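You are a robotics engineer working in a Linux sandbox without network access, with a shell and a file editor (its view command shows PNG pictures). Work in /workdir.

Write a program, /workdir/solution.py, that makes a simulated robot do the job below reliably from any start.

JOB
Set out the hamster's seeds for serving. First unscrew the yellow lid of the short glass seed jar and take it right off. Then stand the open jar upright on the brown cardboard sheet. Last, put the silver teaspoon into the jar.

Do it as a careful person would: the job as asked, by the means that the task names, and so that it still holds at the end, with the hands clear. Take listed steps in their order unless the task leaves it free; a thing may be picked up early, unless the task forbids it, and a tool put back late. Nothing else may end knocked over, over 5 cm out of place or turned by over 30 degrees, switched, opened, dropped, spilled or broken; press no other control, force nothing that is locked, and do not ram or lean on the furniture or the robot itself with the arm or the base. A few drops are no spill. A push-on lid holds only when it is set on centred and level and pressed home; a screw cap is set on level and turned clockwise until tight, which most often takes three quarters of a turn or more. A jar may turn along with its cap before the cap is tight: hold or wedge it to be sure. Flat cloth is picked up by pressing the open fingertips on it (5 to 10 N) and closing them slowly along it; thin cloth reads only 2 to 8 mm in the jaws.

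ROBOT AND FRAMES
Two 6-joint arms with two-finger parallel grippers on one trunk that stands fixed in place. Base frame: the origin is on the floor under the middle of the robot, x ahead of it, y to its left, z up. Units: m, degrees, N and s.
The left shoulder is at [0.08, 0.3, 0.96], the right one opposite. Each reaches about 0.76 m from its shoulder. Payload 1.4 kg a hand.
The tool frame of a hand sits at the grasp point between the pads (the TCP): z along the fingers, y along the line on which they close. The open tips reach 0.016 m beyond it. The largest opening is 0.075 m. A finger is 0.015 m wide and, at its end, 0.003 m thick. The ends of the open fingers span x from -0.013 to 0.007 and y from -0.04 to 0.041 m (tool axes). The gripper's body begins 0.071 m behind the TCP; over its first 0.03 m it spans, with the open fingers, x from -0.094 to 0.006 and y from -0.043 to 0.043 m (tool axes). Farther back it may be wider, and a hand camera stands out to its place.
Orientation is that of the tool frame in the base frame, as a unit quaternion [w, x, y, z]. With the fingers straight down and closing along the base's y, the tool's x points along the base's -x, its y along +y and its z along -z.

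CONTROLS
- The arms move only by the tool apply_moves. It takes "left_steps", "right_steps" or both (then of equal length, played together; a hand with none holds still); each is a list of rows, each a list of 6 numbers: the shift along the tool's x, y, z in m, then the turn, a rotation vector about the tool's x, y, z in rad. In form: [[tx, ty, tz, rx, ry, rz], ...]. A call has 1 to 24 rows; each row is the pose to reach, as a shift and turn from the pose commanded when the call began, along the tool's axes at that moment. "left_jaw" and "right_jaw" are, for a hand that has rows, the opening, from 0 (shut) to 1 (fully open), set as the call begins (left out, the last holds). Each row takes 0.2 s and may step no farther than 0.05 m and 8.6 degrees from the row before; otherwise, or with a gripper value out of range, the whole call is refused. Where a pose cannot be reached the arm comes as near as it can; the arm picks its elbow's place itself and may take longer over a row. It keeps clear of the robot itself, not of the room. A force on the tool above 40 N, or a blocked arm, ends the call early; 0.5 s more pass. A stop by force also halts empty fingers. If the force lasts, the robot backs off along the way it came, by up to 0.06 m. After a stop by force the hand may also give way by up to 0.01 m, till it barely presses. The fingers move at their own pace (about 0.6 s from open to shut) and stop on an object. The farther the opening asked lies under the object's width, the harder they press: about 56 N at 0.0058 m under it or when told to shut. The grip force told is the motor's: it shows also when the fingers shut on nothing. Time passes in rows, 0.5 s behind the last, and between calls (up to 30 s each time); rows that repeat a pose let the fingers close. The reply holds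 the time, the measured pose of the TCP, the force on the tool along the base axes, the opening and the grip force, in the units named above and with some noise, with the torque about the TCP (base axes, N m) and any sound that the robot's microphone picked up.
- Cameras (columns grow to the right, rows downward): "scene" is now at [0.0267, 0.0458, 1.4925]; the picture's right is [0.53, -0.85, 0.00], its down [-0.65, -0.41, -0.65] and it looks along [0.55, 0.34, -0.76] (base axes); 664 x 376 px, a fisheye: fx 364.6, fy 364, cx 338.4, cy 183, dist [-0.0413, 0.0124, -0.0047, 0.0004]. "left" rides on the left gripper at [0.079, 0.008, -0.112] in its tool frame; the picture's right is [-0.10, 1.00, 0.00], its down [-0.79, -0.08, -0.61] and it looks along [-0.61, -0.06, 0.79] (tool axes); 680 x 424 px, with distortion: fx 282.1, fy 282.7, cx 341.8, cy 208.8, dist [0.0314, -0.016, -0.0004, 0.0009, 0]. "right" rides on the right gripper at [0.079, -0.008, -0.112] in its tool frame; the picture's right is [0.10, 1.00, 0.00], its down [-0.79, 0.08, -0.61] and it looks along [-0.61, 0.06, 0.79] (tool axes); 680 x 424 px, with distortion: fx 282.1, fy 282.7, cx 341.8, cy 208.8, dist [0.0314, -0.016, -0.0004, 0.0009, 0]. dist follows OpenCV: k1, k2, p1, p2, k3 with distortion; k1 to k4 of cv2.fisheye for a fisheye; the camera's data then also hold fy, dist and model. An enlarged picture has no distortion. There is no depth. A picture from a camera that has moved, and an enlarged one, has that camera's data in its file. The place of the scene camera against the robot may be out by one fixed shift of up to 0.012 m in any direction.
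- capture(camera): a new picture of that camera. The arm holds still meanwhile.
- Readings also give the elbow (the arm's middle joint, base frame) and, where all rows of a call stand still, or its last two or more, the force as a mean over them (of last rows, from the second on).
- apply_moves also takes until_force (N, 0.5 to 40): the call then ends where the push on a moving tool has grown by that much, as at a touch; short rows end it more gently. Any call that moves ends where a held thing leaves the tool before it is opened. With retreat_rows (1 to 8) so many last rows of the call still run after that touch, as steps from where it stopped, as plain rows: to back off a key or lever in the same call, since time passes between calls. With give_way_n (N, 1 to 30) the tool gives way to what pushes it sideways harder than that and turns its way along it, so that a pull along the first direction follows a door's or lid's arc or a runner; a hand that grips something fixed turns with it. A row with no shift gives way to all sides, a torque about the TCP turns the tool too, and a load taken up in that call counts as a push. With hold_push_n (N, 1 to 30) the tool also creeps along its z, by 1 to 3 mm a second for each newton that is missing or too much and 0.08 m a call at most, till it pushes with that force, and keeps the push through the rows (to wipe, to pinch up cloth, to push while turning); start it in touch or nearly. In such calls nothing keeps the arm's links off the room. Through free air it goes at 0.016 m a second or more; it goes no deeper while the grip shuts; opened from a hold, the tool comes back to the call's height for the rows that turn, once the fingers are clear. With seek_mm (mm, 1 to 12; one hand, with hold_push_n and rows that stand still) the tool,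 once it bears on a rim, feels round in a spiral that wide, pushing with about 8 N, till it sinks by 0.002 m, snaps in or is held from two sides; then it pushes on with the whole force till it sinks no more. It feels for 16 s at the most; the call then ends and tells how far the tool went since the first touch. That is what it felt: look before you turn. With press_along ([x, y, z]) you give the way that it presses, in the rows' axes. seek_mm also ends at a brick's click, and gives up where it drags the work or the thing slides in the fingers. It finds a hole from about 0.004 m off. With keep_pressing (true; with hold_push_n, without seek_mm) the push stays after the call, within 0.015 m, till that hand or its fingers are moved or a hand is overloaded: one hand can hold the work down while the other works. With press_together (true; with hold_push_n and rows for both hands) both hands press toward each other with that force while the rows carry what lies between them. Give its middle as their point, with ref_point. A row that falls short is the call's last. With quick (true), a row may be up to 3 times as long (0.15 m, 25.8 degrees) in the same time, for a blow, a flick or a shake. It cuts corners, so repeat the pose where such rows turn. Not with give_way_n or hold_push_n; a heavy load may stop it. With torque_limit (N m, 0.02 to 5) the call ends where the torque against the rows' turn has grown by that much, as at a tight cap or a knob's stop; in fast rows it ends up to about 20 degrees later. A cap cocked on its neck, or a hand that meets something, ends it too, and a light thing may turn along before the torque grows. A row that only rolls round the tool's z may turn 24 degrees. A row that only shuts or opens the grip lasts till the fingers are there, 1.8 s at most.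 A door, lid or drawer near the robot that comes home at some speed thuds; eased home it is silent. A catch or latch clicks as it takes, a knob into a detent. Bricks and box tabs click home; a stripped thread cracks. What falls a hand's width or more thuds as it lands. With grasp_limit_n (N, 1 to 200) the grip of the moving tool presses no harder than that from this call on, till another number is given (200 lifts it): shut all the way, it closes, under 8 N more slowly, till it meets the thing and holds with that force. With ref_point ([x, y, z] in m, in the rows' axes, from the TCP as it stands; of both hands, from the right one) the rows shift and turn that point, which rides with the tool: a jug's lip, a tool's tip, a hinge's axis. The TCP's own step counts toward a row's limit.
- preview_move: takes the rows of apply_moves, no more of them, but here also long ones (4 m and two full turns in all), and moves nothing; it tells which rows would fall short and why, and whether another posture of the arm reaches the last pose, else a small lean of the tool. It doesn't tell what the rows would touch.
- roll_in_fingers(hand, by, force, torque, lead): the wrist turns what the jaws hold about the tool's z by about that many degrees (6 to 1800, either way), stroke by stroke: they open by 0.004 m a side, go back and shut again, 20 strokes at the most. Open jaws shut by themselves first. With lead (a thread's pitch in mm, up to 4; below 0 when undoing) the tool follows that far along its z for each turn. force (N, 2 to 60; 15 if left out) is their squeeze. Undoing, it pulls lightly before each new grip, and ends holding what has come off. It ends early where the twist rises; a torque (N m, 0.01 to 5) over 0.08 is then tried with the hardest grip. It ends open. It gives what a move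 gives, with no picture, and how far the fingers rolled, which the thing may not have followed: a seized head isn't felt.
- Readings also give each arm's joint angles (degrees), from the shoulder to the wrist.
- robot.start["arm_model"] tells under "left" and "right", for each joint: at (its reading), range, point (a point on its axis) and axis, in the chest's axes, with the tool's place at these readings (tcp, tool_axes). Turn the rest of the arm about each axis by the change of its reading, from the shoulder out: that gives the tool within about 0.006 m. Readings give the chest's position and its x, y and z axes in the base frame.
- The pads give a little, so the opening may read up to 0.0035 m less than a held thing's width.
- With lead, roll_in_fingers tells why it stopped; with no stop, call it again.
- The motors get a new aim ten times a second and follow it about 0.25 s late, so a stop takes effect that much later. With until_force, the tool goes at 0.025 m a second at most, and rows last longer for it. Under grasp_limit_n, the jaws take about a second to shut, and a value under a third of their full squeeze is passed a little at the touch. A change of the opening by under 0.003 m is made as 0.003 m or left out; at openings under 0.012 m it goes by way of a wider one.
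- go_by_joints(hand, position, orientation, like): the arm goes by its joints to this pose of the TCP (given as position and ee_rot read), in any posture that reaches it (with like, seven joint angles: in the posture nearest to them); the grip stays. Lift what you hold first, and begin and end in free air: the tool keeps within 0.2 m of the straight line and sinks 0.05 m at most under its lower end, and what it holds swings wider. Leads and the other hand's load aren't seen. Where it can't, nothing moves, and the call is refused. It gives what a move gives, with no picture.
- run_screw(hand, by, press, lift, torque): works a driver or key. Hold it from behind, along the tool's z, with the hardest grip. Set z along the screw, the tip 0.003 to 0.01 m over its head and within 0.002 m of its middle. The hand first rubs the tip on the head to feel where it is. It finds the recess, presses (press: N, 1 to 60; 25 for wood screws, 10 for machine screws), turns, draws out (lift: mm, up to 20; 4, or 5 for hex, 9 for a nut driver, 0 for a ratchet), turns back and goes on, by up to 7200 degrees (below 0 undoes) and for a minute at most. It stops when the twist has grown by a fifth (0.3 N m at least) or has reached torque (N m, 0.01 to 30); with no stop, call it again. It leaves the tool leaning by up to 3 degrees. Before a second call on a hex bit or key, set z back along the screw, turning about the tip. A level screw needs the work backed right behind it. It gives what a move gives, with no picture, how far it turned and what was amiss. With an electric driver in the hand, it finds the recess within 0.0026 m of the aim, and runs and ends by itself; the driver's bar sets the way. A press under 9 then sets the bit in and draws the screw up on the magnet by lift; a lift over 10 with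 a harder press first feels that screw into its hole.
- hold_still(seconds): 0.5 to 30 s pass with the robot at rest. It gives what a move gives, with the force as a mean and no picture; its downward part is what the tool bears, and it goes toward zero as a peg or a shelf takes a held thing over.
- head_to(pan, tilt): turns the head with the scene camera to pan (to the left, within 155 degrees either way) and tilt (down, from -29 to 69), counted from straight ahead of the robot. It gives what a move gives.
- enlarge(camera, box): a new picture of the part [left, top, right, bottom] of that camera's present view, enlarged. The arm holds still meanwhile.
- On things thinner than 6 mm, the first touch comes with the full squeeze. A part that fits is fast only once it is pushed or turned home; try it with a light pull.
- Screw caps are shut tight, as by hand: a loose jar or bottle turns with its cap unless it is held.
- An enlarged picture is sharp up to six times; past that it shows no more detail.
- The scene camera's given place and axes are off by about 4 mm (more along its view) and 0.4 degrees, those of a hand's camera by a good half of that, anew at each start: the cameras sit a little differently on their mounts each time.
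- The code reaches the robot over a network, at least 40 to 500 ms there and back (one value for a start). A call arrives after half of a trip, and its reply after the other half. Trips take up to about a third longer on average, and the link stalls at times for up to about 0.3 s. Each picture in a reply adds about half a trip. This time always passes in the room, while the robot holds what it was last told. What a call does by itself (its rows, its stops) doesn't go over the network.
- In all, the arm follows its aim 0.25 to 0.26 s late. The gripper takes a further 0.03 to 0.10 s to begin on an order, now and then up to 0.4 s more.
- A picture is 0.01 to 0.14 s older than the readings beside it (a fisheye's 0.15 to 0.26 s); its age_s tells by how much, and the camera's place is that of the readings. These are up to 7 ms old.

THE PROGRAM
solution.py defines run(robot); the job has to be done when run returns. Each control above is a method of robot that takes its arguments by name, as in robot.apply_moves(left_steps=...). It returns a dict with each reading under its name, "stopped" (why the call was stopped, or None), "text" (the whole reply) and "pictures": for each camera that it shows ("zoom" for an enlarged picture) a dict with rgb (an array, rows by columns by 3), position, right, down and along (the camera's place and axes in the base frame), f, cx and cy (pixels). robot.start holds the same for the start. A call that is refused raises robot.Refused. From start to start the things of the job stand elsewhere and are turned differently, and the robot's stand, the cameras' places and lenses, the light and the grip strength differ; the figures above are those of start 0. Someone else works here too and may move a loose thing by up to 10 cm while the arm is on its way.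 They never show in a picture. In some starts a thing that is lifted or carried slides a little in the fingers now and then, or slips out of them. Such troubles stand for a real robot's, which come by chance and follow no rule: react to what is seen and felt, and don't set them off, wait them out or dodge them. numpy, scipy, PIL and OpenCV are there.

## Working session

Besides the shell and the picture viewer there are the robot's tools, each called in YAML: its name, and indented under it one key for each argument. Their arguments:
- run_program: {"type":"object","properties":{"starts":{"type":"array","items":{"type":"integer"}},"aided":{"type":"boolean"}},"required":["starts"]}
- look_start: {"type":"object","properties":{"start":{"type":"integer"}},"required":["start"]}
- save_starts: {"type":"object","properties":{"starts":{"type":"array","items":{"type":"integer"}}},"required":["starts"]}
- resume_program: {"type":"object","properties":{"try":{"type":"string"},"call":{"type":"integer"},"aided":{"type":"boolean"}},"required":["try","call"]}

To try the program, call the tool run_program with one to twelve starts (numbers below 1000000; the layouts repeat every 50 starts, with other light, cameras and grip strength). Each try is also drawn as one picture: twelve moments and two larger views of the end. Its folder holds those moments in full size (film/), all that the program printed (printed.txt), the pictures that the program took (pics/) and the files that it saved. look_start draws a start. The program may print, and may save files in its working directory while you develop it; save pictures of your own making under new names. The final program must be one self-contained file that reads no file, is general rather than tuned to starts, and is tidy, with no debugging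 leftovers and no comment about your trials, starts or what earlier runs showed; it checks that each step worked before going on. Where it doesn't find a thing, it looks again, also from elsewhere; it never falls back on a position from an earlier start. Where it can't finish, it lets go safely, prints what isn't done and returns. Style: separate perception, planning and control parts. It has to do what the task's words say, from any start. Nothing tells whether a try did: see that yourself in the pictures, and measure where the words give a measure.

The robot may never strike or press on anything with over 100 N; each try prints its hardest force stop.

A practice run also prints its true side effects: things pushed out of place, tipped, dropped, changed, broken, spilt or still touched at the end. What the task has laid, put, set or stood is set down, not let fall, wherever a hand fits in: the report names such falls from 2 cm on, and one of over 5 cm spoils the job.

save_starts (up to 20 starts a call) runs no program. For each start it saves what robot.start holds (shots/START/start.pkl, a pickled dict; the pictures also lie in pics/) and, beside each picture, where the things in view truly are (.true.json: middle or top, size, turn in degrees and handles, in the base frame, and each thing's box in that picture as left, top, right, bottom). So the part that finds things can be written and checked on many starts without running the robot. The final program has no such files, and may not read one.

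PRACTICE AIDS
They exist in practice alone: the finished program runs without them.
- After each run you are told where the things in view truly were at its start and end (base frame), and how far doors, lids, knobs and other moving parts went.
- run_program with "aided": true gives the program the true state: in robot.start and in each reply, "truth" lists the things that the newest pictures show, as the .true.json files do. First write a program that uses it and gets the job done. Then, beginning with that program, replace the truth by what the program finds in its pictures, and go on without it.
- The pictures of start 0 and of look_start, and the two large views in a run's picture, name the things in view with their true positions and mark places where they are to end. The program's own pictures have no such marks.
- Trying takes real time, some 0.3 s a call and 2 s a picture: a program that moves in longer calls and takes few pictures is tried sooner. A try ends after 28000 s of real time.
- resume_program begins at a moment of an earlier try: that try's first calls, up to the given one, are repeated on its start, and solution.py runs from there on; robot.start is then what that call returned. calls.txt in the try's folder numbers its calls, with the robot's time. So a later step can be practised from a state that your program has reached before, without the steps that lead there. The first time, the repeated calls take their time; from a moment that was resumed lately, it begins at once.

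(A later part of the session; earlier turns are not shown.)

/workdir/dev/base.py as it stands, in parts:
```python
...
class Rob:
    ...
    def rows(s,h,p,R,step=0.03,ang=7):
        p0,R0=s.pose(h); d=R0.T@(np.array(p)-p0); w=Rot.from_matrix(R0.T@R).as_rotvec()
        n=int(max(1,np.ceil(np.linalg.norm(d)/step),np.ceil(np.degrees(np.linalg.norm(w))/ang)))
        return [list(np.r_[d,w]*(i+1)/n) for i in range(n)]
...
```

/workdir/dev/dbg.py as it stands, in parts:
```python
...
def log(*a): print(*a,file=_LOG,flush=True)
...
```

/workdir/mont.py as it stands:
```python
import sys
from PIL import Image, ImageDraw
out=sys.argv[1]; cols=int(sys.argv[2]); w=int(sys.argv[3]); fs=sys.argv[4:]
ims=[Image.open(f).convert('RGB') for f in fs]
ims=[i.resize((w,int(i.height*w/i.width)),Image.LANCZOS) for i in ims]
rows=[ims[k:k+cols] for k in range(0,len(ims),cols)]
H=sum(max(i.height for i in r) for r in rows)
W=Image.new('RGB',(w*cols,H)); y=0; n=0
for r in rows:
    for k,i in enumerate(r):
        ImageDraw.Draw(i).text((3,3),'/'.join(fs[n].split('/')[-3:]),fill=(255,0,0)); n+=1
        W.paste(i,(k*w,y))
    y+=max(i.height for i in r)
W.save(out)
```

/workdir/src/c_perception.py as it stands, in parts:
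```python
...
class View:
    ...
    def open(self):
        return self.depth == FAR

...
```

```bash
cd /workdir; cat > /tmp/carry.py <<'E'
import glob,re,sys
for f in sorted(glob.glob('runs/0[12]*/log.txt')):
    L=open(f).read().split('\n'); on=False; rows=[]
    def flush():
        if len(rows)>1:
            d=[r[1] for r in rows]; w=[r[2] for r in rows]
            if max(d)-min(d)>5 or max(w)-min(w)>1.5: print(f.split('/')[1],' | '.join(f"#{r[0]} dz{r[1]} w{r[2]} z{r[3]} t{r[4]} n{r[5]}" for r in rows)[:330])
            else: flush.ok+=1
    flush.ok=0
    for l in L:
        if 'gl=40.0' in l: on=True; rows=[]
        if on and (l.startswith('!!') or l.startswith('==') or l.startswith('-> lower')): flush(); on=False
        if on:
            m=re.match(r' #(\d+) \d+s [LR]=(\d+).*? p\[(-?\d+) (-?\d+) (\d+)\].* w([\d.]+) jar\[(-?\d+) (-?\d+) (\d+)\]y-?\d+t(\d+)',l)
            if m: rows.append((m[1],int(m[5])-int(m[9]),float(m[6]),int(m[9]),int(m[10]),m[2]))
E
python3 /tmp/carry.py | tail -40; grep -c 'gl=40.0' runs/0[12]*/log.txt | awk -F: '{s+=$2} END {print s}'; sed -n '/def jar_grip/,/def opening(/p' src/d_planning.py
```

```text
013_start2 #132 dz4 w65.2 z799 t0 n2 | #134 dz6 w65.2 z807 t4 n6 | #135 dz6 w65.2 z832 t1 n5 | #136 dz2 w63.9 z827 t2 n24 | #137 dz0 w64.1 z830 t3 n5 | #140 dz3 w64.1 z808 t1 n4 | #141 dz3 w64.1 z809 t0 n2 | #142 dz2 w64.1 z803 t0 n3 | #143 dz2 w64.1 z803 t1 n3 | #144 dz2 w64.1 z803 t1 n3
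014_start10 #18 dz3 w64.2 z799 t0 n2 | #20 dz4 w64.2 z799 t1 n3 | #21 dz5 w64.2 z800 t2 n3 | #22 dz5 w64.2 z802 t2 n3 | #23 dz5 w64.2 z807 t1 n3 | #24 dz25 w63.2 z800 t2 n15 | #27 dz23 w63.2 z800 t1 n4 | #28 dz24 w63.2 z799 t1 n4 | #29 dz24 w63.2 z799 t0 n3 | #30 dz23 w63.2 z799 t0 n3 | #31 dz22 w63.2 z799 t1 n3 | #32 dz21 w63.2 z799 t1 n3 
014_start14 #132 dz2 w65.3 z799 t0 n2 | #134 dz4 w65.3 z800 t3 n4 | #135 dz4 w65.3 z808 t2 n3 | #136 dz4 w65.3 z814 t1 n2 | #137 dz7 w65.3 z816 t2 n22 | #140 dz1 w65.3 z817 t0 n2 | #141 dz1 w65.3 z813 t0 n4 | #142 dz1 w65.3 z807 t1 n3 | #143 dz1 w65.3 z803 t1 n3 | #144 dz0 w65.3 z803 t0 n3 | #145 dz0 w65.3 z803 t1 n3
014_start8 #17 dz6 w64.1 z799 t0 n2 | #19 dz10 w64.1 z806 t3 n5 | #20 dz10 w64.1 z823 t1 n4 | #21 dz9 w64.1 z825 t1 n2 | #22 dz13 w64.1 z820 t0 n15 | #25 dz10 w63.6 z804 t1 n4 | #26 dz11 w63.6 z799 t1 n3 | #27 dz10 w63.6 z800 t2 n3 | #28 dz10 w63.6 z800 t2 n3
014_start8 #122 dz5 w63.3 z799 t0 n2 | #124 dz8 w63.3 z809 t3 n6 | #125 dz7 w63.3 z834 t0 n5 | #126 dz3 w63.3 z834 t2 n24 | #127 dz3 w63.3 z834 t2 n5 | #130 dz3 w63.3 z816 t1 n4 | #131 dz3 w63.3 z814 t0 n3 | #132 dz3 w63.3 z811 t0 n3 | #133 dz3 w63.3 z806 t0 n3 | #134 dz3 w63.3 z803 t0 n3 | #135 dz3 w63.3 z803 t1 n3 | #136 dz2 w63.3 z803 t
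015_start8 #16 dz6 w64.1 z799 t0 n2 | #18 dz9 w64.1 z805 t4 n6 | #19 dz9 w64.1 z824 t1 n5 | #20 dz44 w65.0 z800 t2 n2 | #21 dz46 w54.6 z799 t0 n3
015_start8 #150 dz6 w63.6 z799 t0 n2 | #152 dz10 w63.6 z809 t4 n6 | #153 dz9 w63.6 z830 t1 n5 | #154 dz4 w63.6 z833 t2 n24 | #155 dz4 w63.6 z833 t3 n5 | #158 dz4 w63.3 z818 t1 n4 | #159 dz4 w63.3 z813 t1 n4 | #160 dz4 w63.3 z810 t1 n3 | #161 dz4 w63.3 z805 t2 n3 | #162 dz4 w63.3 z803 t1 n3 | #163 dz3 w63.3 z803 t0 n3 | #164 dz3 w63.3 z803 
016_start18 #133 dz4 w65.1 z799 t0 n2 | #135 dz5 w65.1 z800 t3 n3 | #136 dz4 w65.1 z809 t2 n3 | #137 dz5 w65.1 z811 t1 n2 | #138 dz7 w64.7 z815 t2 n24 | #139 dz8 w64.8 z814 t3 n5 | #142 dz4 w64.8 z807 t2 n3 | #143 dz2 w64.8 z810 t1 n3 | #144 dz2 w64.8 z806 t0 n3 | #145 dz2 w64.8 z803 t0 n3 | #146 dz2 w64.8 z803 t0 n3 | #147 dz2 w64.8 z803 t
016_start19 #18 dz3 w63.4 z799 t0 n2 | #20 dz4 w63.4 z800 t2 n3 | #21 dz4 w63.4 z801 t2 n3 | #22 dz4 w63.4 z807 t1 n3 | #23 dz26 w63.3 z800 t2 n15 | #26 dz24 w63.3 z800 t3 n4 | #27 dz23 w63.3 z800 t2 n4 | #28 dz22 w63.3 z800 t2 n4 | #29 dz22 w63.3 z800 t2 n4 | #30 dz21 w63.3 z800 t2 n3 | #31 dz25 w63.3 z800 t2 n3
016_start24 #92 dz8 w64.0 z799 t0 n2 | #94 dz10 w64.0 z806 t4 n6 | #95 dz10 w64.0 z831 t1 n5 | #96 dz66 w10.9 z804 t19 n24
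017_start24 #97 dz9 w64.0 z799 t0 n2 | #99 dz20 w63.4 z800 t0 n5 | #100 dz21 w63.4 z810 t1 n4 | #101 dz21 w63.4 z814 t2 n3 | #102 dz21 w63.4 z807 t5 n24 | #103 dz21 w63.4 z805 t6 n5 | #106 dz20 w63.4 z805 t5 n3 | #107 dz19 w63.4 z805 t6 n4 | #108 dz19 w63.4 z804 t4 n4
018_start53 #17 dz2 w64.0 z799 t0 n2 | #19 dz3 w64.0 z799 t1 n3 | #20 dz4 w64.0 z800 t3 n3 | #21 dz23 w52.4 z799 t0 n3
018_start53 #41 dz1 w65.1 z799 t0 n2 | #43 dz2 w65.1 z800 t1 n3 | #44 dz2 w65.1 z800 t2 n3 | #45 dz3 w65.1 z806 t1 n3 | #46 dz7 w65.1 z799 t1 n15 | #49 dz6 w65.1 z799 t0 n3 | #50 dz6 w65.1 z799 t0 n3
018_start53 #145 dz2 w64.5 z799 t0 n2 | #147 dz5 w64.5 z803 t4 n5 | #148 dz3 w64.5 z826 t1 n5 | #149 dz-1 w64.5 z820 t3 n24 | #150 dz-1 w64.5 z820 t4 n5 | #153 dz-1 w64.5 z818 t1 n3 | #154 dz-2 w64.5 z812 t1 n4 | #155 dz-2 w64.5 z807 t1 n3 | #156 dz-2 w64.5 z803 t1 n3 | #157 dz-2 w64.5 z803 t2 n3 | #158 dz-2 w64.5 z803 t2 n3
018_start56 #174 dz2 w65.1 z799 t0 n2 | #176 dz4 w65.1 z805 t4 n5 | #177 dz4 w65.1 z824 t1 n5 | #178 dz49 w48.7 z801 t7 n24
018_start56 #193 dz2 w64.5 z799 t0 n2 | #195 dz3 w64.5 z800 t2 n4 | #196 dz3 w64.5 z809 t1 n3 | #197 dz4 w64.5 z812 t0 n2 | #198 dz27 w44.6 z802 t9 n15
018_start57 #134 dz5 w65.3 z799 t0 n2 | #136 dz6 w65.3 z811 t3 n5 | #137 dz6 w65.3 z827 t1 n4 | #138 dz8 w65.3 z833 t2 n24 | #139 dz9 w65.3 z832 t3 n5 | #142 dz4 w65.3 z832 t1 n3 | #143 dz3 w65.3 z821 t0 n5 | #144 dz4 w65.3 z804 t1 n5 | #145 dz3 w65.3 z803 t1 n3 | #146 dz3 w65.3 z803 t1 n3 | #147 dz3 w65.3 z803 t1 n3
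020_start58 #148 dz9 w63.8 z799 t0 n2 | #150 dz11 w63.8 z805 t4 n6 | #151 dz9 w63.8 z833 t0 n5 | #152 dz58 w48.4 z801 t6 n24
020_start64 #130 dz7 w64.8 z799 t0 n2 | #132 dz9 w64.8 z800 t3 n3 | #133 dz9 w64.8 z809 t2 n3 | #134 dz42 w49.0 z803 t11 n22
020_start65 #139 dz8 w64.7 z799 t0 n2 | #141 dz9 w64.7 z815 t3 n5 | #142 dz9 w63.8 z825 t1 n3 | #143 dz53 w25.2 z804 t17 n24
020_start65 #160 dz9 w63.8 z799 t0 n2 | #162 dz10 w63.8 z800 t3 n3 | #163 dz10 w63.8 z809 t2 n3 | #164 dz10 w63.8 z811 t1 n2 | #165 dz31 w60.6 z802 t9 n15 | #168 dz30 w60.6 z802 t8 n3 | #169 dz28 w60.0 z803 t11 n5 | #170 dz28 w60.0 z803 t13 n5
020_start66 #96 dz5 w65.0 z799 t0 n2 | #98 dz7 w65.0 z801 t4 n5 | #99 dz7 w65.0 z823 t1 n5 | #100 dz40 w49.0 z799 t1 n2
020_start68 #134 dz4 w65.1 z799 t0 n2 | #136 dz6 w65.1 z800 t3 n3 | #137 dz33 w47.6 z799 t1 n3
114
    def jar_grip(self, start, end):
        """A grip with which one hand can take the jar at one place and stand it at another."""
        def farthest(hand):
            return np.linalg.norm([start, end] - self.rig.arms[hand].kinematics.base, axis=1).max()

        for pitch, hand in itertools.product((35, 42, 28, 50), sorted(HANDS, key=farthest)):
            grip = self.body_grip(hand, start, pitch, BODY_STOPS)
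            if grip and self.body_grip(hand, end, pitch, BODY_STOPS[1:]):
                return grip
        return None

    def carry(self, grip, start, end):
        """Tool poses that take the held jar just over the table, round other things if they can, else over them."""
        last = self.body_grip(grip.hand, end, grip.pitch, BODY_STOPS[1:])
        if not last:
            raise Trouble("the jar's new place is out of reach")
        ignored = {"jar", "sheet"}
        needed = min(JAR_RADIUS + 0.015, *(self.room.room_around(p, ignored) - 0.002 for p in (start, end)))
        bends = sorted([(start + end) / 2, *self.room.spots(0.03)],
                       key=lambda p: np.linalg.norm(p - start) + np.linalg.norm(p - end))
        for rise, choices in ((0.012, bends[:120]), (0.026, bends[:30])):
            for bend in choices:
                feet = np.vstack([np.linspace(start, bend, 8), np.linspace(bend, end, 8)[1:]])
                feet[:, 2] = max(start[2], end[2]) + rise
                if self.room.room_around(feet, ignored if rise < 0.02 else self.room.things) < needed:
                    continue
                gone = np.r_[0, np.cumsum(np.linalg.norm(np.diff(feet, axis=0), axis=1))]
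                poses = [grip._replace(heading=grip.heading + (last.heading - grip.heading) * part).pose(foot)
                         for foot, part in zip(feet, gone / (gone[-1] + 1e-9))]
                if self.fits(grip.hand, poses, without={"jar"}, margin=0.003):
                    return poses, last
        raise Trouble("there is no way to carry the jar")

    def place_on_sheet(self):
        """The free place nearest to the sheet's middle, or None."""
        sheet = self.belief.pose("sheet")
        offsets = box(np.linspace(-0.024, 0.024, 7), np.linspace(-0.01, 0.01, 3), (SHEET_THICKNESS,))
        places = placed(sheet, offsets[np.argsort(np.linalg.norm(offsets, axis=1))])
        return next((p for p in places if self.room.inland(p) > 0.04
                     and self.room.room_around(p, {"jar", "sheet"}) > JAR_RADIUS + 0.008), None)

    # ---- opening the jar

    def opening(self, foot):
```

```bash
cd /workdir; sed -n 1,215p src/c_perception.py
```

```text
# ======================================================================= perception: pictures

WORK_AREA = np.array([[0.24, -0.42], [0.86, 0.56]])
FARTHEST_REACH = 0.76
FAR = 9.0


def sample(image, pixels, outside=0.0):
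    pixels = np.asarray(pixels, np.float32)
    flat = pixels.reshape(-1, pixels.shape[-2], 2)
    values = cv2.remap(image.astype(np.float32, copy=False), flat[..., 0], flat[..., 1], cv2.INTER_LINEAR,
                       borderValue=[outside] * 3)
    return values.reshape(pixels.shape[:-1] + image.shape[2:])


def ramp(x, low, high):
    return np.clip((x - low) / (high - low), 0, 1)


def disc(radius):
    return cv2.getStructuringElement(cv2.MORPH_ELLIPSE, (2 * int(round(radius)) + 1,) * 2)


def fill_hull(image, pixels, value):
    cv2.fillConvexPoly(image, cv2.convexHull(np.round(np.clip(pixels, -3000, 3000)).astype(np.int32)), value)


def silhouette(size, parts):
    """The mask of convex parts that are given by the pixels of their corners."""
    mask = np.zeros(size, np.uint8)
    for corners in parts:
        fill_hull(mask, corners, 1)
    return mask


def warmth(rgb):
    return (rgb[..., 0] - rgb[..., 2]) / (rgb[..., 0] + rgb[..., 2] + 0.04)


def yellowness(rgb):
    red, green = rgb[..., 0], rgb[..., 1]
    return ramp(warmth(rgb) + 0.12 * ramp(green, 0.65, 0.8), 0.42, 0.55) * ramp(green / (red + 0.01), 0.4, 0.5) * ramp(red, 0.07, 0.14)


def tanness(rgb):
    red, green = rgb[..., 0], rgb[..., 1]
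    return ramp(warmth(rgb), 0.09, 0.17) * ramp(red, 0.3, 0.45) * ramp(red - green, -0.03, 0.0)


def glow(rgb):
    return rgb[..., 0] - rgb[..., 2]


def streakiness(rgb, radius):
    """Bright warm lines that are less than about twice so many pixels wide."""
    return ramp(cv2.morphologyEx(glow(rgb), cv2.MORPH_TOPHAT, disc(radius)), 0.05, 0.16)


def colourfulness(rgb):
    return np.ptp(rgb, axis=-1) / (rgb.max(-1) + 0.15)


def paleness(rgb):
    return ramp(rgb.min(-1), 0.5, 0.7) * ramp(colourfulness(rgb), 0.2, 0.12)


class View:
    """A picture with its colours balanced, its camera as a function of the belief, and what is hidden in it."""

    def __init__(self, picture, correct, names):
        self.lens, self.names = Lens(picture), list(names)
        axes = np.array([picture["right"], picture["down"], picture["along"]]).T
        self.told = Pose(np.asarray(picture["position"], float), Rotation.from_matrix(axes).as_matrix())
        self.correct = correct
        rgb = cv2.GaussianBlur(picture["rgb"].astype(np.float32), (0, 0), 0.7)
        palest = rgb.min(2)
        self.rgb = rgb / np.maximum(np.median(rgb[palest >= np.percentile(palest, 88)], axis=0), 40)
        self.depth = np.full(palest.shape, FAR, np.float32)  # how far each pixel sees before something hides the rest

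    @property
    def open(self):
        return self.depth == FAR

    def camera(self, belief):
        return Camera(*self.correct(belief, self.told), self.lens)

    def behind(self, belief, parts=(), balls=()):
        """A copy of the view in which these convex parts and balls hide what is behind them."""
        camera, hulls = self.camera(belief), []
        for corners in parts:
            edges = ((corners[:, None] + corners) / 2).reshape(-1, 3)
            edges = edges[within(camera, edges)[:, 2] > 0.01]
            if len(edges) > 2:
                hulls.append(edges)
        for ball in balls:
            ray = ball[:3] - camera.p
            if unit(ray) @ camera.R[:, 2] > 0.4 and np.linalg.norm(ray) > 2 * ball[3]:
                across = unit(np.cross(ray, camera.R[:, 1]))
                hulls.append(ball[:3] + ring(ball[3], 0)[:, :2] @ [across, np.cross(across, unit(ray))])
        depth = np.full_like(self.depth, FAR)
        for distance, i in sorted(((np.linalg.norm(hull.mean(0) - camera.p), i) for i, hull in enumerate(hulls)), reverse=True):
            fill_hull(depth, camera.project(hulls[i]), distance)
        view = copy.copy(self)
        view.depth = np.minimum(self.depth, cv2.erode(depth, disc(4)))
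        return view


class TopView:
    """A view redrawn from straight above, true to scale at one height over the table (rows: y, columns: x)."""

    def __init__(self, view, belief, height, area=WORK_AREA, cell=0.002):
        self.camera, self.origin, self.cell = view.camera(belief), area[0], cell
        xs, ys = (np.arange(low, high, cell) for low, high in area.T)
        self.places = np.stack(np.meshgrid(xs, ys, belief["table"][2] + height), -1)[:, :, 0]
        pixels = self.camera.project(self.places)
        ahead = unit(self.places - self.camera.p) @ self.camera.R[:, 2] > 0.55
        self.rgb, self.open = sample(view.rgb, pixels), (sample(view.open, pixels) > 0.99) & ahead
        self.inland = within(belief.pose("table"), self.places)[..., :2].min(-1)

    def blur(self, image, width):
        return cv2.GaussianBlur(image, (0, 0), width / self.cell)

    def stamp(self, parts):
        reach = int(0.11 / self.cell)
        return silhouette((2 * reach + 1,) * 2, [part[:, :2] / self.cell + reach for part in parts])

    def search(self, inside, around, shape, margin, turns=(0,), weight=1.0, doubt=1.0):
        """The place on the table and the turn (degrees) at which a shape fits best, and how well (up to 1)."""
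        pixel, degrees, score = best_match(inside, around, self.open, shape, margin / self.cell, turns,
                                           weight * (self.inland > 0), doubt)
        return Sighting(self.origin + pixel * self.cell, degrees, score)


Sighting = namedtuple("Sighting", "xy yaw score")


def best_match(inside, around, seen, shape, margin, turns, weight, doubt=1.0):
    """The pixel and turn at which a shape best lies on `inside` and a border around it on `around`, and that score.
    Hidden pixels count as a poor match, with `doubt` times the weight of the others."""
    border = cv2.dilate(shape, disc(2 * margin)) - cv2.dilate(shape, disc(margin))
    counts = np.where(seen, 1, doubt).astype(np.float32)
    pairs = [(np.where(seen, image, unseen).astype(np.float32) * counts, mask.astype(np.float32) / mask.sum())
             for image, unseen, mask in ((inside, 0.3, shape), (1.5 * (around - 1), -0.2, border))]

    def mean_under(image, mask):
        total = cv2.filter2D(image, -1, mask, borderType=cv2.BORDER_CONSTANT)
        return total if doubt == 1 else total / cv2.filter2D(counts, -1, mask)

    matches = []
    for degrees in turns:
        spin = cv2.getRotationMatrix2D([len(shape) // 2] * 2, -float(degrees), 1)
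        scores = weight * sum(mean_under(image, cv2.warpAffine(mask, spin, mask.shape)) for image, mask in pairs)
        row, column = np.unravel_index(np.argmax(scores), scores.shape)
        matches.append((np.array([column, row]), degrees, scores[row, column]))
    return max(matches, key=lambda match: match[2])


# ======================================================================= perception: finding things

def sight_table(view, belief):
    """The x and y of the near right corner of the pale table top."""
    top = TopView(view, belief, 0.0, cell=0.004)
    pale = cv2.morphologyEx(((paleness(top.rgb) > 0.6) & top.open).astype(np.uint8), cv2.MORPH_OPEN, disc(3))
    labels, count = ndimage.label(pale)
    if not count:
        return None
    table = labels == np.argmax(np.bincount(labels.ravel())[1:]) + 1
    near = np.percentile(table.argmax(1)[table.any(1)], 30)
    right = np.percentile(table.argmax(0)[table.any(0)], 30)
    return top.origin + np.array([near, right]) * top.cell


def seeds_beneath(view, top, height):
    """For each place of a top view, how surely dark seeds show where a jar's shoulder would be."""
    shoulders = top.places + 0.028 * unit((top.camera.p - top.places) * [1, 1, 0]) + (0.072 - height) * UP
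    light = sample(view.rgb, top.camera.project(shoulders)).mean(-1)
    return ramp(cv2.erode(cv2.blur(light, (3, 3)), disc(2)), 0.33, 0.18)


def sight_shut_jar(view, belief):
    top = TopView(view, belief, 0.092)
    return top.search(yellowness(top.rgb), ramp(colourfulness(top.rgb), 0.45, 0.3), top.stamp(SHAPES["lid"]), 0.008,
                      weight=seeds_beneath(view, top, 0.092))


def sight_open_jar(view, belief):
    top = TopView(view, belief, COLLAR_HEIGHT)
    streaks = streakiness(top.rgb, 2)
    collar = top.stamp([ring(COLLAR_RADIUS + 0.001, 0)]) - top.stamp([ring(COLLAR_RADIUS - 0.002, 0)])
    return top.search(cv2.dilate(streaks, disc(1)), 1 - streaks, collar, 0.004,
                      weight=seeds_beneath(view, top, COLLAR_HEIGHT))


def sight_lid(view, belief):
    top = TopView(view, belief, 0.008)
    return top.search(ramp(warmth(top.rgb), 0.15, 0.3) * ramp(top.rgb[..., 0], 0.55, 0.7), paleness(top.rgb),
                      top.stamp(SHAPES["lid"]), 0.008)


def sight_sheet(view, belief):
    top = TopView(view, belief, SHEET_THICKNESS, cell=0.003)
    top.open &= top.inland > 0
    return top.search(tanness(top.rgb), paleness(top.rgb), top.stamp(SHAPES["sheet"]), 0.007, range(0, 180, 6))


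def sight_spoon(view, belief, near=None, reach=0.04):
    """Looks all over the table, or more closely within reach of an earlier pose. Steel shows by its fine detail."""
    if near is None:
        top, turns, darkest = TopView(view, belief, 0.007), range(0, 360, 5), 0.3
        weight = top.places[..., 0] < FARTHEST_REACH
    else:
        top = TopView(view, belief, 0.007, near.p[:2] + [[-0.12], [0.12]], 0.001)
        turns, darkest = heading_of(near.R[:, 0]) + np.arange(-16, 17, 2), 0.1
```

```bash
cd /workdir; cat src/b_model.py; ls runs/020_start65 | head -80 | tr '\n' ' '
```

```text
# ======================================================================= shapes

def box(xs, ys, zs):
    return np.array(list(itertools.product(xs, ys, zs)))


def hand_parts(opening):
    """Convex parts of a gripper, as corner points in its tool frame."""
    parts = [box((-0.094, 0.004), (-0.047, 0.047), (-0.1, -0.068))]
    for side in (-1, 1):
        sections = [box((top, 0.006), side * (opening / 2 + np.array([0, thick])), [z]) for z, top, thick in
                    ((0.016, -0.011, 0.003), (-0.042, -0.054, 0.02), (-0.062, -0.094, 0.027), (-0.072, -0.094, 0.027))]
        parts += [np.vstack(sections[:2]), np.vstack(sections[1:])]
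    return parts


@functools.lru_cache(64)
def hand_balls(opening):
    """Balls (x, y, z, radius) in the tool frame that cover a gripper, its camera and its wrist."""
    balls = [(0.079, 0, -0.112, 0.02), (0.04, 0, -0.122, 0.012), (-0.044, 0, -0.115, 0.036),
             (-0.044, 0, -0.167, 0.04)]
    balls += [(x, y, -0.082, 0.014) for x in (-0.082, -0.044, -0.005) for y in (-0.034, 0, 0.034)]
    for side in (-1, 1):
        for z, xs, thick in ((0.012, (-0.008, 0.003), 0.004), (-0.012, (-0.025, 0.002), 0.009),
                             (-0.036, (-0.046, -0.022, 0.002), 0.016), (-0.05, (-0.066, 0.002), 0.021),
                             (-0.065, (-0.09, -0.068, -0.044, -0.02, 0.002), 0.025)):
            balls += [(x, side * (opening / 2 + y), z, 0.004) for x in xs for y in {0.003, thick - 0.001}]
    return np.array(balls)


def arm_balls(kinematics, q):
    """Balls (x, y, z, radius) in the base frame that cover an arm's links."""
    points = kinematics.chain(q)[1]
    centres = np.vstack([np.linspace(points[1], points[2], 8), np.linspace(points[2], points[3], 8)])
    radii = np.r_[np.linspace(0.04, 0.055, 8), np.linspace(0.055, 0.045, 8)]
    return np.vstack([np.c_[centres, radii], [*points[4], 0.04]])


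def spoon_parts():
    sections = [box([along], (-half, half), (z - 0.001, z + 0.001)) for along, half, z in SPOON_PROFILE]
    return ([np.vstack(pair) for pair in zip(sections[:5], sections[1:6])]
            + [np.vstack([*sections[5:], box((0.036, 0.056), (0.0,), (0.002,))])])


SHAPES = {  # convex parts of each thing in its own frame, whose origin is on the surface it stands on
    "jar": [np.vstack([ring(JAR_RADIUS, 0), ring(JAR_RADIUS, 0.075), ring(LID_RADIUS, LID_TOP)])],
    "open jar": [np.vstack([ring(JAR_RADIUS, 0), ring(JAR_RADIUS, 0.07), ring(COLLAR_RADIUS, COLLAR_HEIGHT)])],
    "lid": [np.vstack([ring(LID_RADIUS, 0), ring(LID_RADIUS, LID_TOP - LID_BOTTOM)])],
    "sheet": [box((-1, 1), (-1, 1), (0, 1)) * at(SHEET_SIZE / 2, SHEET_THICKNESS)],
    "spoon": spoon_parts(),
}
SPOON_BALLS = np.array([(along, 0, z, half) for along, half, z in SPOON_PROFILE])


# ======================================================================= estimation

class Belief:
    """One Gaussian over the robot's calibration errors and the places of the things."""

    def __init__(self):
        self.x, self.P, self.index = np.zeros(0), np.zeros((0, 0)), {}

    def __getitem__(self, name):
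        return self.x[self.index[name]]

    def __contains__(self, name):
        return name in self.index

    def having(self, x):
        other = Belief()
        other.x, other.P, other.index = x, self.P, self.index
        return other

    def pose(self, name):
        """Where a thing stands. The table's entry is the x, y and z of its near right corner and its turn;
        the entry of a thing on it is x, y, the height over the table and its turn."""
        x, y, z, yaw = self[name]
        return Pose(np.array([x, y, z + (name != "table") * self["table"][2]]), turn(yaw * UP))

    def reset(self, name, mean, spread):
        if name not in self.index:
            self.index[name] = len(self.x) + np.arange(len(mean))
            self.x, self.P = np.pad(self.x, (0, len(mean))), np.pad(self.P, (0, len(mean)))
        i = self.index[name]
        self.x[i], self.P[i], self.P[:, i] = mean, 0, 0
        self.P[i, i] = np.square(spread)

    def loosen(self, name, spread, keep=1.0):
        """Let an entry drift: it keeps that share of its value and gains that much spread."""
        i = self.index[name]
        self.x[i] *= keep
        self.P[i] *= keep
        self.P[:, i] *= keep
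        self.P[i, i] += np.square(spread)

    def slopes(self, function, names):
        """The value of function(belief) and its derivatives by the named entries."""
        value = function(self)
        slopes = np.zeros((len(value), len(self.x)))
        for i in np.concatenate([self.index[name] for name in set(names)]):
            x = self.x.copy()
            x[i] += 1e-5
            slopes[:, i] = (function(self.having(x)) - value) / 1e-5
        return value, slopes

    def solved(self, slopes, misfit, noise):
        """Mean and covariance after measuring slopes @ (x - mean) = misfit."""
        gain = np.linalg.solve(slopes @ self.P @ slopes.T + noise, slopes @ self.P).T
        P = self.P - gain @ slopes @ self.P
        return self.x + gain @ misfit, (P + P.T) / 2

    def require(self, function, names, spread):
        """Take in that function(belief) is zero, give or take spread."""
        value, slopes = self.slopes(function, names)
        self.x, self.P = self.solved(slopes, -value, np.diag(np.square(spread) * np.ones(len(value))))


class ArmModel:
    """Relates an arm's readings to where its tool truly is: joint offsets, sag and a local rest."""

    OFFSET_SPREAD = np.radians([0.8, 0.8, 0.8, 2.5, 2.0, 1.5])
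    SAG = np.radians([0.0, 0.08, 0.08, 0.6, 0.6, 0.6])
    MOUNT_SPREAD = np.array([0.0012] * 3 + [0.0025] * 3)
    REST_SPREAD = np.array([0.0015] * 3 + [0.005] * 3)

    def __init__(self, name, kinematics, belief):
        self.kinematics = kinematics
        self.names = self.offsets, self.sag, self.rest, self.mount = [
            f"{name} {part}" for part in ("offsets", "sag", "rest", "mount")]
        belief.reset(self.offsets, np.zeros(6), self.OFFSET_SPREAD)
        belief.reset(self.sag, np.ones(6), np.full(6, 0.5))
        belief.reset(self.rest, np.zeros(6), self.REST_SPREAD)
        belief.reset(self.mount, np.zeros(6), self.MOUNT_SPREAD)

    def joint_errors(self, belief, torques):
        return np.degrees(belief[self.offsets] + belief[self.sag] * self.SAG * torques)

    def corrector(self, q, read):
        """A function from a belief to the true pose of the tool for these readings."""
        torques, ideal = self.kinematics.weight_torques(q), self.kinematics.forward(q)

        def true_pose(belief):
            bent = self.kinematics.forward(q + self.joint_errors(belief, torques))
            return nudged(Pose(read.p + bent.p - ideal.p, bent.R @ ideal.R.T @ read.R), belief[self.rest])
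        return true_pose

    def joints_for(self, belief, pose):
        """The joint readings at which the tool truly has this pose, and their slack to the limits."""
        q, slack = self.kinematics.inverse(nudged(pose, -belief[self.rest]))
        q = q - self.joint_errors(belief, self.kinematics.weight_torques(q))
        low, high = self.kinematics.limits.T
        return q, min(slack, (q - low).min(), (high - q).min())

    def sweep(self, a, b):
        """Postures from a (left out) to b, close enough together for one row each."""
        poses = [self.kinematics.forward(q) for q in np.linspace(a, b, 7)]
        distance, angle = 6 * np.max([gap(*pair) for pair in zip(poses, poses[1:])], axis=0)
        return list(np.linspace(a, b, int(max(distance / 0.028, angle / 5, np.abs(b - a).max() / 6)) + 2)[1:])

    def travelled(self, belief, degrees):
        keep = np.exp(-degrees / 60)
        belief.loosen(self.rest, self.REST_SPREAD * np.sqrt(1 - keep ** 2), keep)
calls.txt film film.png log.txt pics printed.txt solution.py v006_scene.jpg v007_scene.jpg v008_scene.jpg v010_right.jpg v012_right.jpg v014_right.jpg v020_scene.jpg v025_scene.jpg v026_right.jpg v036_scene.jpg v037_scene.jpg v038_scene.jpg v040_right.jpg v042_right.jpg v044_right.jpg v050_scene.jpg v053_left.jpg v055_left.jpg v057_left.jpg v112_scene.jpg v127_scene.jpg v128_scene.jpg v129_scene.jpg v131_right.jpg v133_right.jpg v135_right.jpg v140_scene.jpg v148_scene.jpg v149_scene.jpg v150_scene.jpg v152_left.jpg v154_left.jpg v156_left.jpg v161_scene.jpg v166_scene.jpg v167_left.jpg v175_scene.jpg v176_scene.jpg v177_scene.jpg v179_left.jpg v181_left.jpg v183_left.jpg v188_scene.jpg v193_scene.jpg v194_left.jpg v204_scene.jpg v205_scene.jpg v206_scene.jpg v210_right.jpg v214_right.jpg v226_scene.jpg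 v238_scene.jpg v239_scene.jpg v240_scene.jpg 
```

```bash
cd /workdir; sed -n 215,444p src/c_perception.py; python3 mont.py /tmp/m.jpg 2 680 runs/020_start65/v167_left.jpg runs/020_start65/v194_left.jpg runs/020_start65/v026_right.jpg runs/020_start65/v166_scene.jpg
```

```text
        turns, darkest = heading_of(near.R[:, 0]) + np.arange(-16, 17, 2), 0.1
        weight = np.linalg.norm((top.places - near.p)[..., :2], axis=-1) < reach
    top.open &= top.inland > 0.006
    light = top.rgb.mean(-1)
    detail = top.blur(np.abs(light - top.blur(light, 0.002)) / (top.blur(light, 0.006) + 0.05), 0.001)
    detail = cv2.morphologyEx(detail, cv2.MORPH_CLOSE, disc(0.005 / top.cell))
    grain = np.percentile(detail[top.open], 30) if top.open.any() else 0
    painted = cv2.morphologyEx(colourfulness(top.rgb), cv2.MORPH_OPEN, disc(0.008 / top.cell))
    steel = ramp(detail - grain, 0.015, 0.065) * ramp(painted, 0.4, 0.25)
    return top.search(steel, (1 - steel) * ramp(light, darkest, 1.7 * darkest), top.stamp(SHAPES["spoon"]), 0.007,
                      turns, weight, 1.0 if near is None else 0.2)


def clutter_heights(view, belief, cell=0.01):
    """How high something may stand at each place of the work area: up to where bare table shows behind it."""
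    top = TopView(view, belief, 0.0, cell=cell)
    covered = cv2.morphologyEx(((paleness(view.rgb) < 0.4) * view.open).astype(np.uint8), cv2.MORPH_OPEN, disc(1))
    standing, heights = top.open & (top.inland > 0.012), np.zeros(top.open.shape)
    for height in np.arange(0, 0.25, cell):
        standing &= sample(covered, top.camera.project(top.places + height * UP), outside=1.0) > 0.5
        heights += cell * standing
    return heights


def change(view, earlier):
    """How surely each pixel shows something that an earlier picture of the same view lacks, soft shadows aside."""
    ratio = np.log((view.rgb + 0.1) / (earlier.rgb + 0.1))
    shade = cv2.medianBlur(np.clip(128 + 80 * ratio.mean(-1), 0, 255).astype(np.uint8), 121) / 80 - 1.6
    return ramp(np.abs(ratio - shade[..., None]).max(-1), 0.1, 0.3)


def sight_spoon_aloft(view, earlier, belief, spoon, reach):
    """The pixel of the spoon's bowl within about `reach` of where this pose puts it, and how well it matched.
    The spoon may have rolled over in the fingers."""
    camera = view.camera(belief)
    bowl, scale = camera.project(placed(spoon, BOWL)), view.lens.focal[0] / np.linalg.norm(spoon.p - camera.p)
    away = np.linalg.norm(np.moveaxis(np.indices(view.open.shape)[::-1], 0, -1) - bowl, axis=-1) / scale
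    new, half, matches = change(view, earlier), int(0.1 * scale), []
    for roll in range(0, 360, 90):
        parts = [placed(spoon, (part - BOWL) @ about("x", roll) + BOWL) for part in SHAPES["spoon"][2:]]
        shape = silhouette((2 * half + 1,) * 2, [camera.project(part) - bowl + half for part in parts])
        matches.append(best_match(new, 1 - new, view.open, shape, 0.003 * scale, range(-24, 25, 4),
                                  np.maximum(1 - 0.3 * (away / reach) ** 2, 0)))
    pixel, _, score = max(matches, key=lambda match: match[2])
    return pixel, score


def handle_over_jar(view, earlier, belief):
    """How well something new that sticks out of the jar's mouth shows, leaning in whichever way (up to 1)."""
    heights = np.linspace(0.004, 0.026, 12)[:, None]
    lines = np.array([(JAR_HEIGHT + heights) * UP + (out + heights * out / 0.04) * level(azimuth)
                      for azimuth in range(0, 360, 8) for out in np.arange(0, 0.025, 0.003)])
    return sample(change(view, earlier) * view.open, view.camera(belief).project(placed(belief.pose("jar"), lines))).mean(1).max()


# ======================================================================= perception: fitting outlines

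Trace = namedtuple("Trace", "points pixels normals ranges")  # a border: on the thing, in the picture, and how far off


class Outline:
    """The visible border of a thing. `curves` gives, in the thing's frame, lines of points with a point
    on their inner side; `member` is 1 on the thing; `contrast` drops across its border."""

    least_drop, least_share, searched = 0.06, 0.45, True

    @staticmethod
    def response(image, pixels, steps):
        return sample(image, pixels - steps) - sample(image, pixels + steps)

    def trace(self, belief, camera):
        pose = belief.pose(self.name)
        points, pixels, normals = [np.zeros((0, 3))], [np.zeros((0, 2))], [np.zeros((0, 2))]
        for line, inner in self.curves(within(pose, camera.p)):
            seen = camera.project(placed(pose, line))
            normal = unit(np.gradient(seen, axis=0))[:, ::-1] * [1, -1]
            inward = camera.project(placed(pose, line + 0.002 * unit(inner - line))) - seen
            ahead = unit(placed(pose, line) - camera.p) @ camera.R[:, 2] > 0.55
            points.append(line[ahead])
            pixels.append(seen[ahead])
            normals.append((normal * -np.sign((normal * inward).sum(1, keepdims=True)))[ahead])
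        points, pixels, normals = map(np.concatenate, (points, pixels, normals))
        return Trace(points, pixels, normals, np.linalg.norm(placed(pose, points) - camera.p, axis=1))


class LidOutline(Outline):
    """The lid on the jar, together with the collar under it."""

    name, inset = "jar", 2
    member = staticmethod(yellowness)

    @staticmethod
    def contrast(rgb):
        return rgb[..., 0] - 2 * rgb[..., 2]

    @staticmethod
    def curves(eye):
        facing, middle = heading_of(eye), (LID_BOTTOM + LID_TOP) / 2 * UP
        half = np.degrees(np.arccos(min(LID_RADIUS / (np.hypot(*eye[:2]) + 1e-9), 1)))
        near = facing + np.linspace(-0.88, 0.88, 20) * half
        far = facing + 180 + np.linspace(-0.92, 0.92, 24) * (180 - half)
        curves = [(ring(LID_RADIUS, LID_TOP, far if eye[2] > LID_TOP else near), middle)]
        if half > 25:
            curves.append((ring(COLLAR_RADIUS + 0.0015, COLLAR_HEIGHT - 0.001, near), middle))
            curves += [(np.linspace(ring(LID_RADIUS, LID_BOTTOM + 0.003, side), ring(LID_RADIUS, LID_TOP - 0.003, side), 8),
                        middle) for side in (facing - half, facing + half)]
        return curves


class CollarOutline(Outline):
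    """The collar of the open jar: a thin line, not a border."""

    name, inset, least_share = "jar", 0, 0.35
    contrast = staticmethod(glow)

    @staticmethod
    def member(rgb):
        return cv2.dilate(streakiness(rgb, 6), disc(1))

    @staticmethod
    def response(image, pixels, steps):
        depth = steps + 3.5 * unit(steps)
        return sample(image, pixels) - (sample(image, pixels - depth) + sample(image, pixels + depth)) / 2

    @staticmethod
    def curves(eye):
        return [(ring(COLLAR_RADIUS, COLLAR_HEIGHT, np.arange(0, 360, 6)), COLLAR_HEIGHT * UP)]


class SheetOutline(Outline):
    name, inset = "sheet", 2
    member, contrast = staticmethod(tanness), staticmethod(glow)

    @staticmethod
    def curves(eye):
        corners = np.array([[1, 1, 1], [1, -1, 1], [-1, -1, 1], [-1, 1, 1], [1, 1, 1]]) * at(SHEET_SIZE / 2, SHEET_THICKNESS)
        if eye[2] < 0.2 * np.linalg.norm(eye):
            return []
        return [(np.linspace(a, b, 18)[1:-1], SHEET_THICKNESS * UP) for a, b in zip(corners, corners[1:])]


class EdgeOutline(Outline):
    """One of the two table edges that meet at its near right corner."""

    name, inset = "table", 2
    member = staticmethod(paleness)
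    least_drop, searched = 0.12, False

    def __init__(self, axis, length):
        self.line = np.linspace(0.02, length, int(length * 90))[:, None] * np.eye(3)[axis]

    @staticmethod
    def contrast(rgb):
        return rgb.min(-1)

    def curves(self, eye):
        return [(self.line, self.line + [0.01, 0.01, 0])] if eye[2] > 0.04 else []


def best_shift(view, outline, member, trace, reach):
    """The shift of an outline in the picture at which it best borders on its colour."""
    steps = np.arange(-reach, reach + 1, max(1.0, reach / 20))
    shifts = np.stack(np.meshgrid(steps, steps), -1).reshape(-1, 1, 2)
    score = (outline.response(member, trace.pixels + shifts, (2.5 + reach / 15) * trace.normals)
             * (sample(view.depth, trace.pixels + shifts) > trace.ranges)).mean(1)
    return shifts[np.argmax(score - 0.02 * np.linalg.norm(shifts[:, 0], axis=1) / reach), 0]


def find_edges(view, outline, member, contrast, trace, window):
    """How far out along each normal the border lies, whether it was found, and whether it was in view."""
    steps, pixels, normals = np.arange(-window, window + 0.1, 0.25), trace.pixels, trace.normals[:, None]
    track = pixels[:, None] + normals * steps[:, None]
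    drop = outline.response(contrast, track, normals)
    on_thing = sample(member, track - outline.inset * normals)
    best, rows = np.argmax(drop * on_thing, axis=1), np.arange(len(pixels))
    near = np.clip(best[:, None] + np.arange(-5, 6), 0, len(steps) - 1)
    weight = np.maximum(drop[rows[:, None], near] - 0.6 * drop[rows, best, None], 1e-9)
    offsets = (steps[near] * weight).sum(1) / weight.sum(1)
    visible = sample(view.depth, pixels[:, None] + normals * [[-3], [0], [3]]).min(1) > trace.ranges
    found = (visible & (drop[rows, best] > outline.least_drop) & (on_thing[rows, best] > 0.4)
             & (best > 0) & (best < len(steps) - 1))
    return offsets, found, visible


def fit_outlines(belief, view, outlines):
    """Fit the belief to the borders seen in a picture. Returns the fitted belief, how far that is from the old
    one (in standard deviations), and for each outline in view the share of it that was met."""
    images = {o: (o.member(view.rgb), o.contrast(view.rgb)) for o in outlines}
    guess, P, shares, surprise = belief.having(belief.x.copy()), belief.P, {}, 0.0
    for stage, window in enumerate((7, 6, 4, 3, 2.5)):
        traces = {o: o.trace(guess, view.camera(guess)) for o in outlines}
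        traces, blocks, shares = {o: t for o, t in traces.items() if len(t.points) >= 8}, [], {}
        if not traces:
            break

        def outward(b):
            camera = view.camera(b)
            return np.concatenate([(camera.project(placed(b.pose(o.name), t.points)) * t.normals).sum(1)
                                   for o, t in traces.items()])
        slopes = guess.slopes(outward, [*view.names, "table", *(o.name for o in outlines)])[1]
        ends = np.cumsum([len(t.points) for t in traces.values()])
        for (outline, trace), rows in zip(traces.items(), np.split(slopes, ends)):
            doubt = np.sqrt(((rows @ P) * rows).sum(1)).mean()
            shift, width = np.zeros(2), window
            if outline.searched and stage == 0:
                shift = best_shift(view, outline, images[outline][0], trace, np.clip(3.5 * doubt, 12, 70))
            elif not outline.searched:
                if stage == 0 and blocks:
                    continue
                width = np.clip(3 * doubt, window, 25)
            offsets, found, visible = find_edges(view, outline, *images[outline],
                                                 trace._replace(pixels=trace.pixels + shift), width)
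            if visible.sum() < max(8, 0.3 * len(visible) * outline.searched):
                continue
            shares[outline] = (found & (np.abs(offsets) < 1.5)).sum() / visible.sum()
            if found.sum() >= max(6, outline.least_share * visible.sum()):
                blocks.append((rows[found], (offsets + trace.normals @ shift)[found]))
        if not blocks:
            break
        rows, offsets = (np.concatenate(v) for v in zip(*blocks))
        group = np.concatenate([np.full(len(b[1]), i) for i, b in enumerate(blocks)])
        misfit, scale = offsets + rows @ (guess.x - belief.x), np.ones(len(offsets))
        for _ in range(4):
            noise = np.diag(scale * 1.2 ** 2) + 0.5 ** 2 * (group[:, None] == group)
            x, P = belief.solved(rows, misfit, noise)
            scale = 1 + ((misfit - rows @ (x - belief.x)) / (window / 3)) ** 4
        guess = belief.having(x)
        surprise = np.sqrt(max((x - belief.x) @ np.linalg.pinv(belief.P, 1e-12, True) @ (x - belief.x), 0))
    guess.P = P
    return guess, surprise, shares
```

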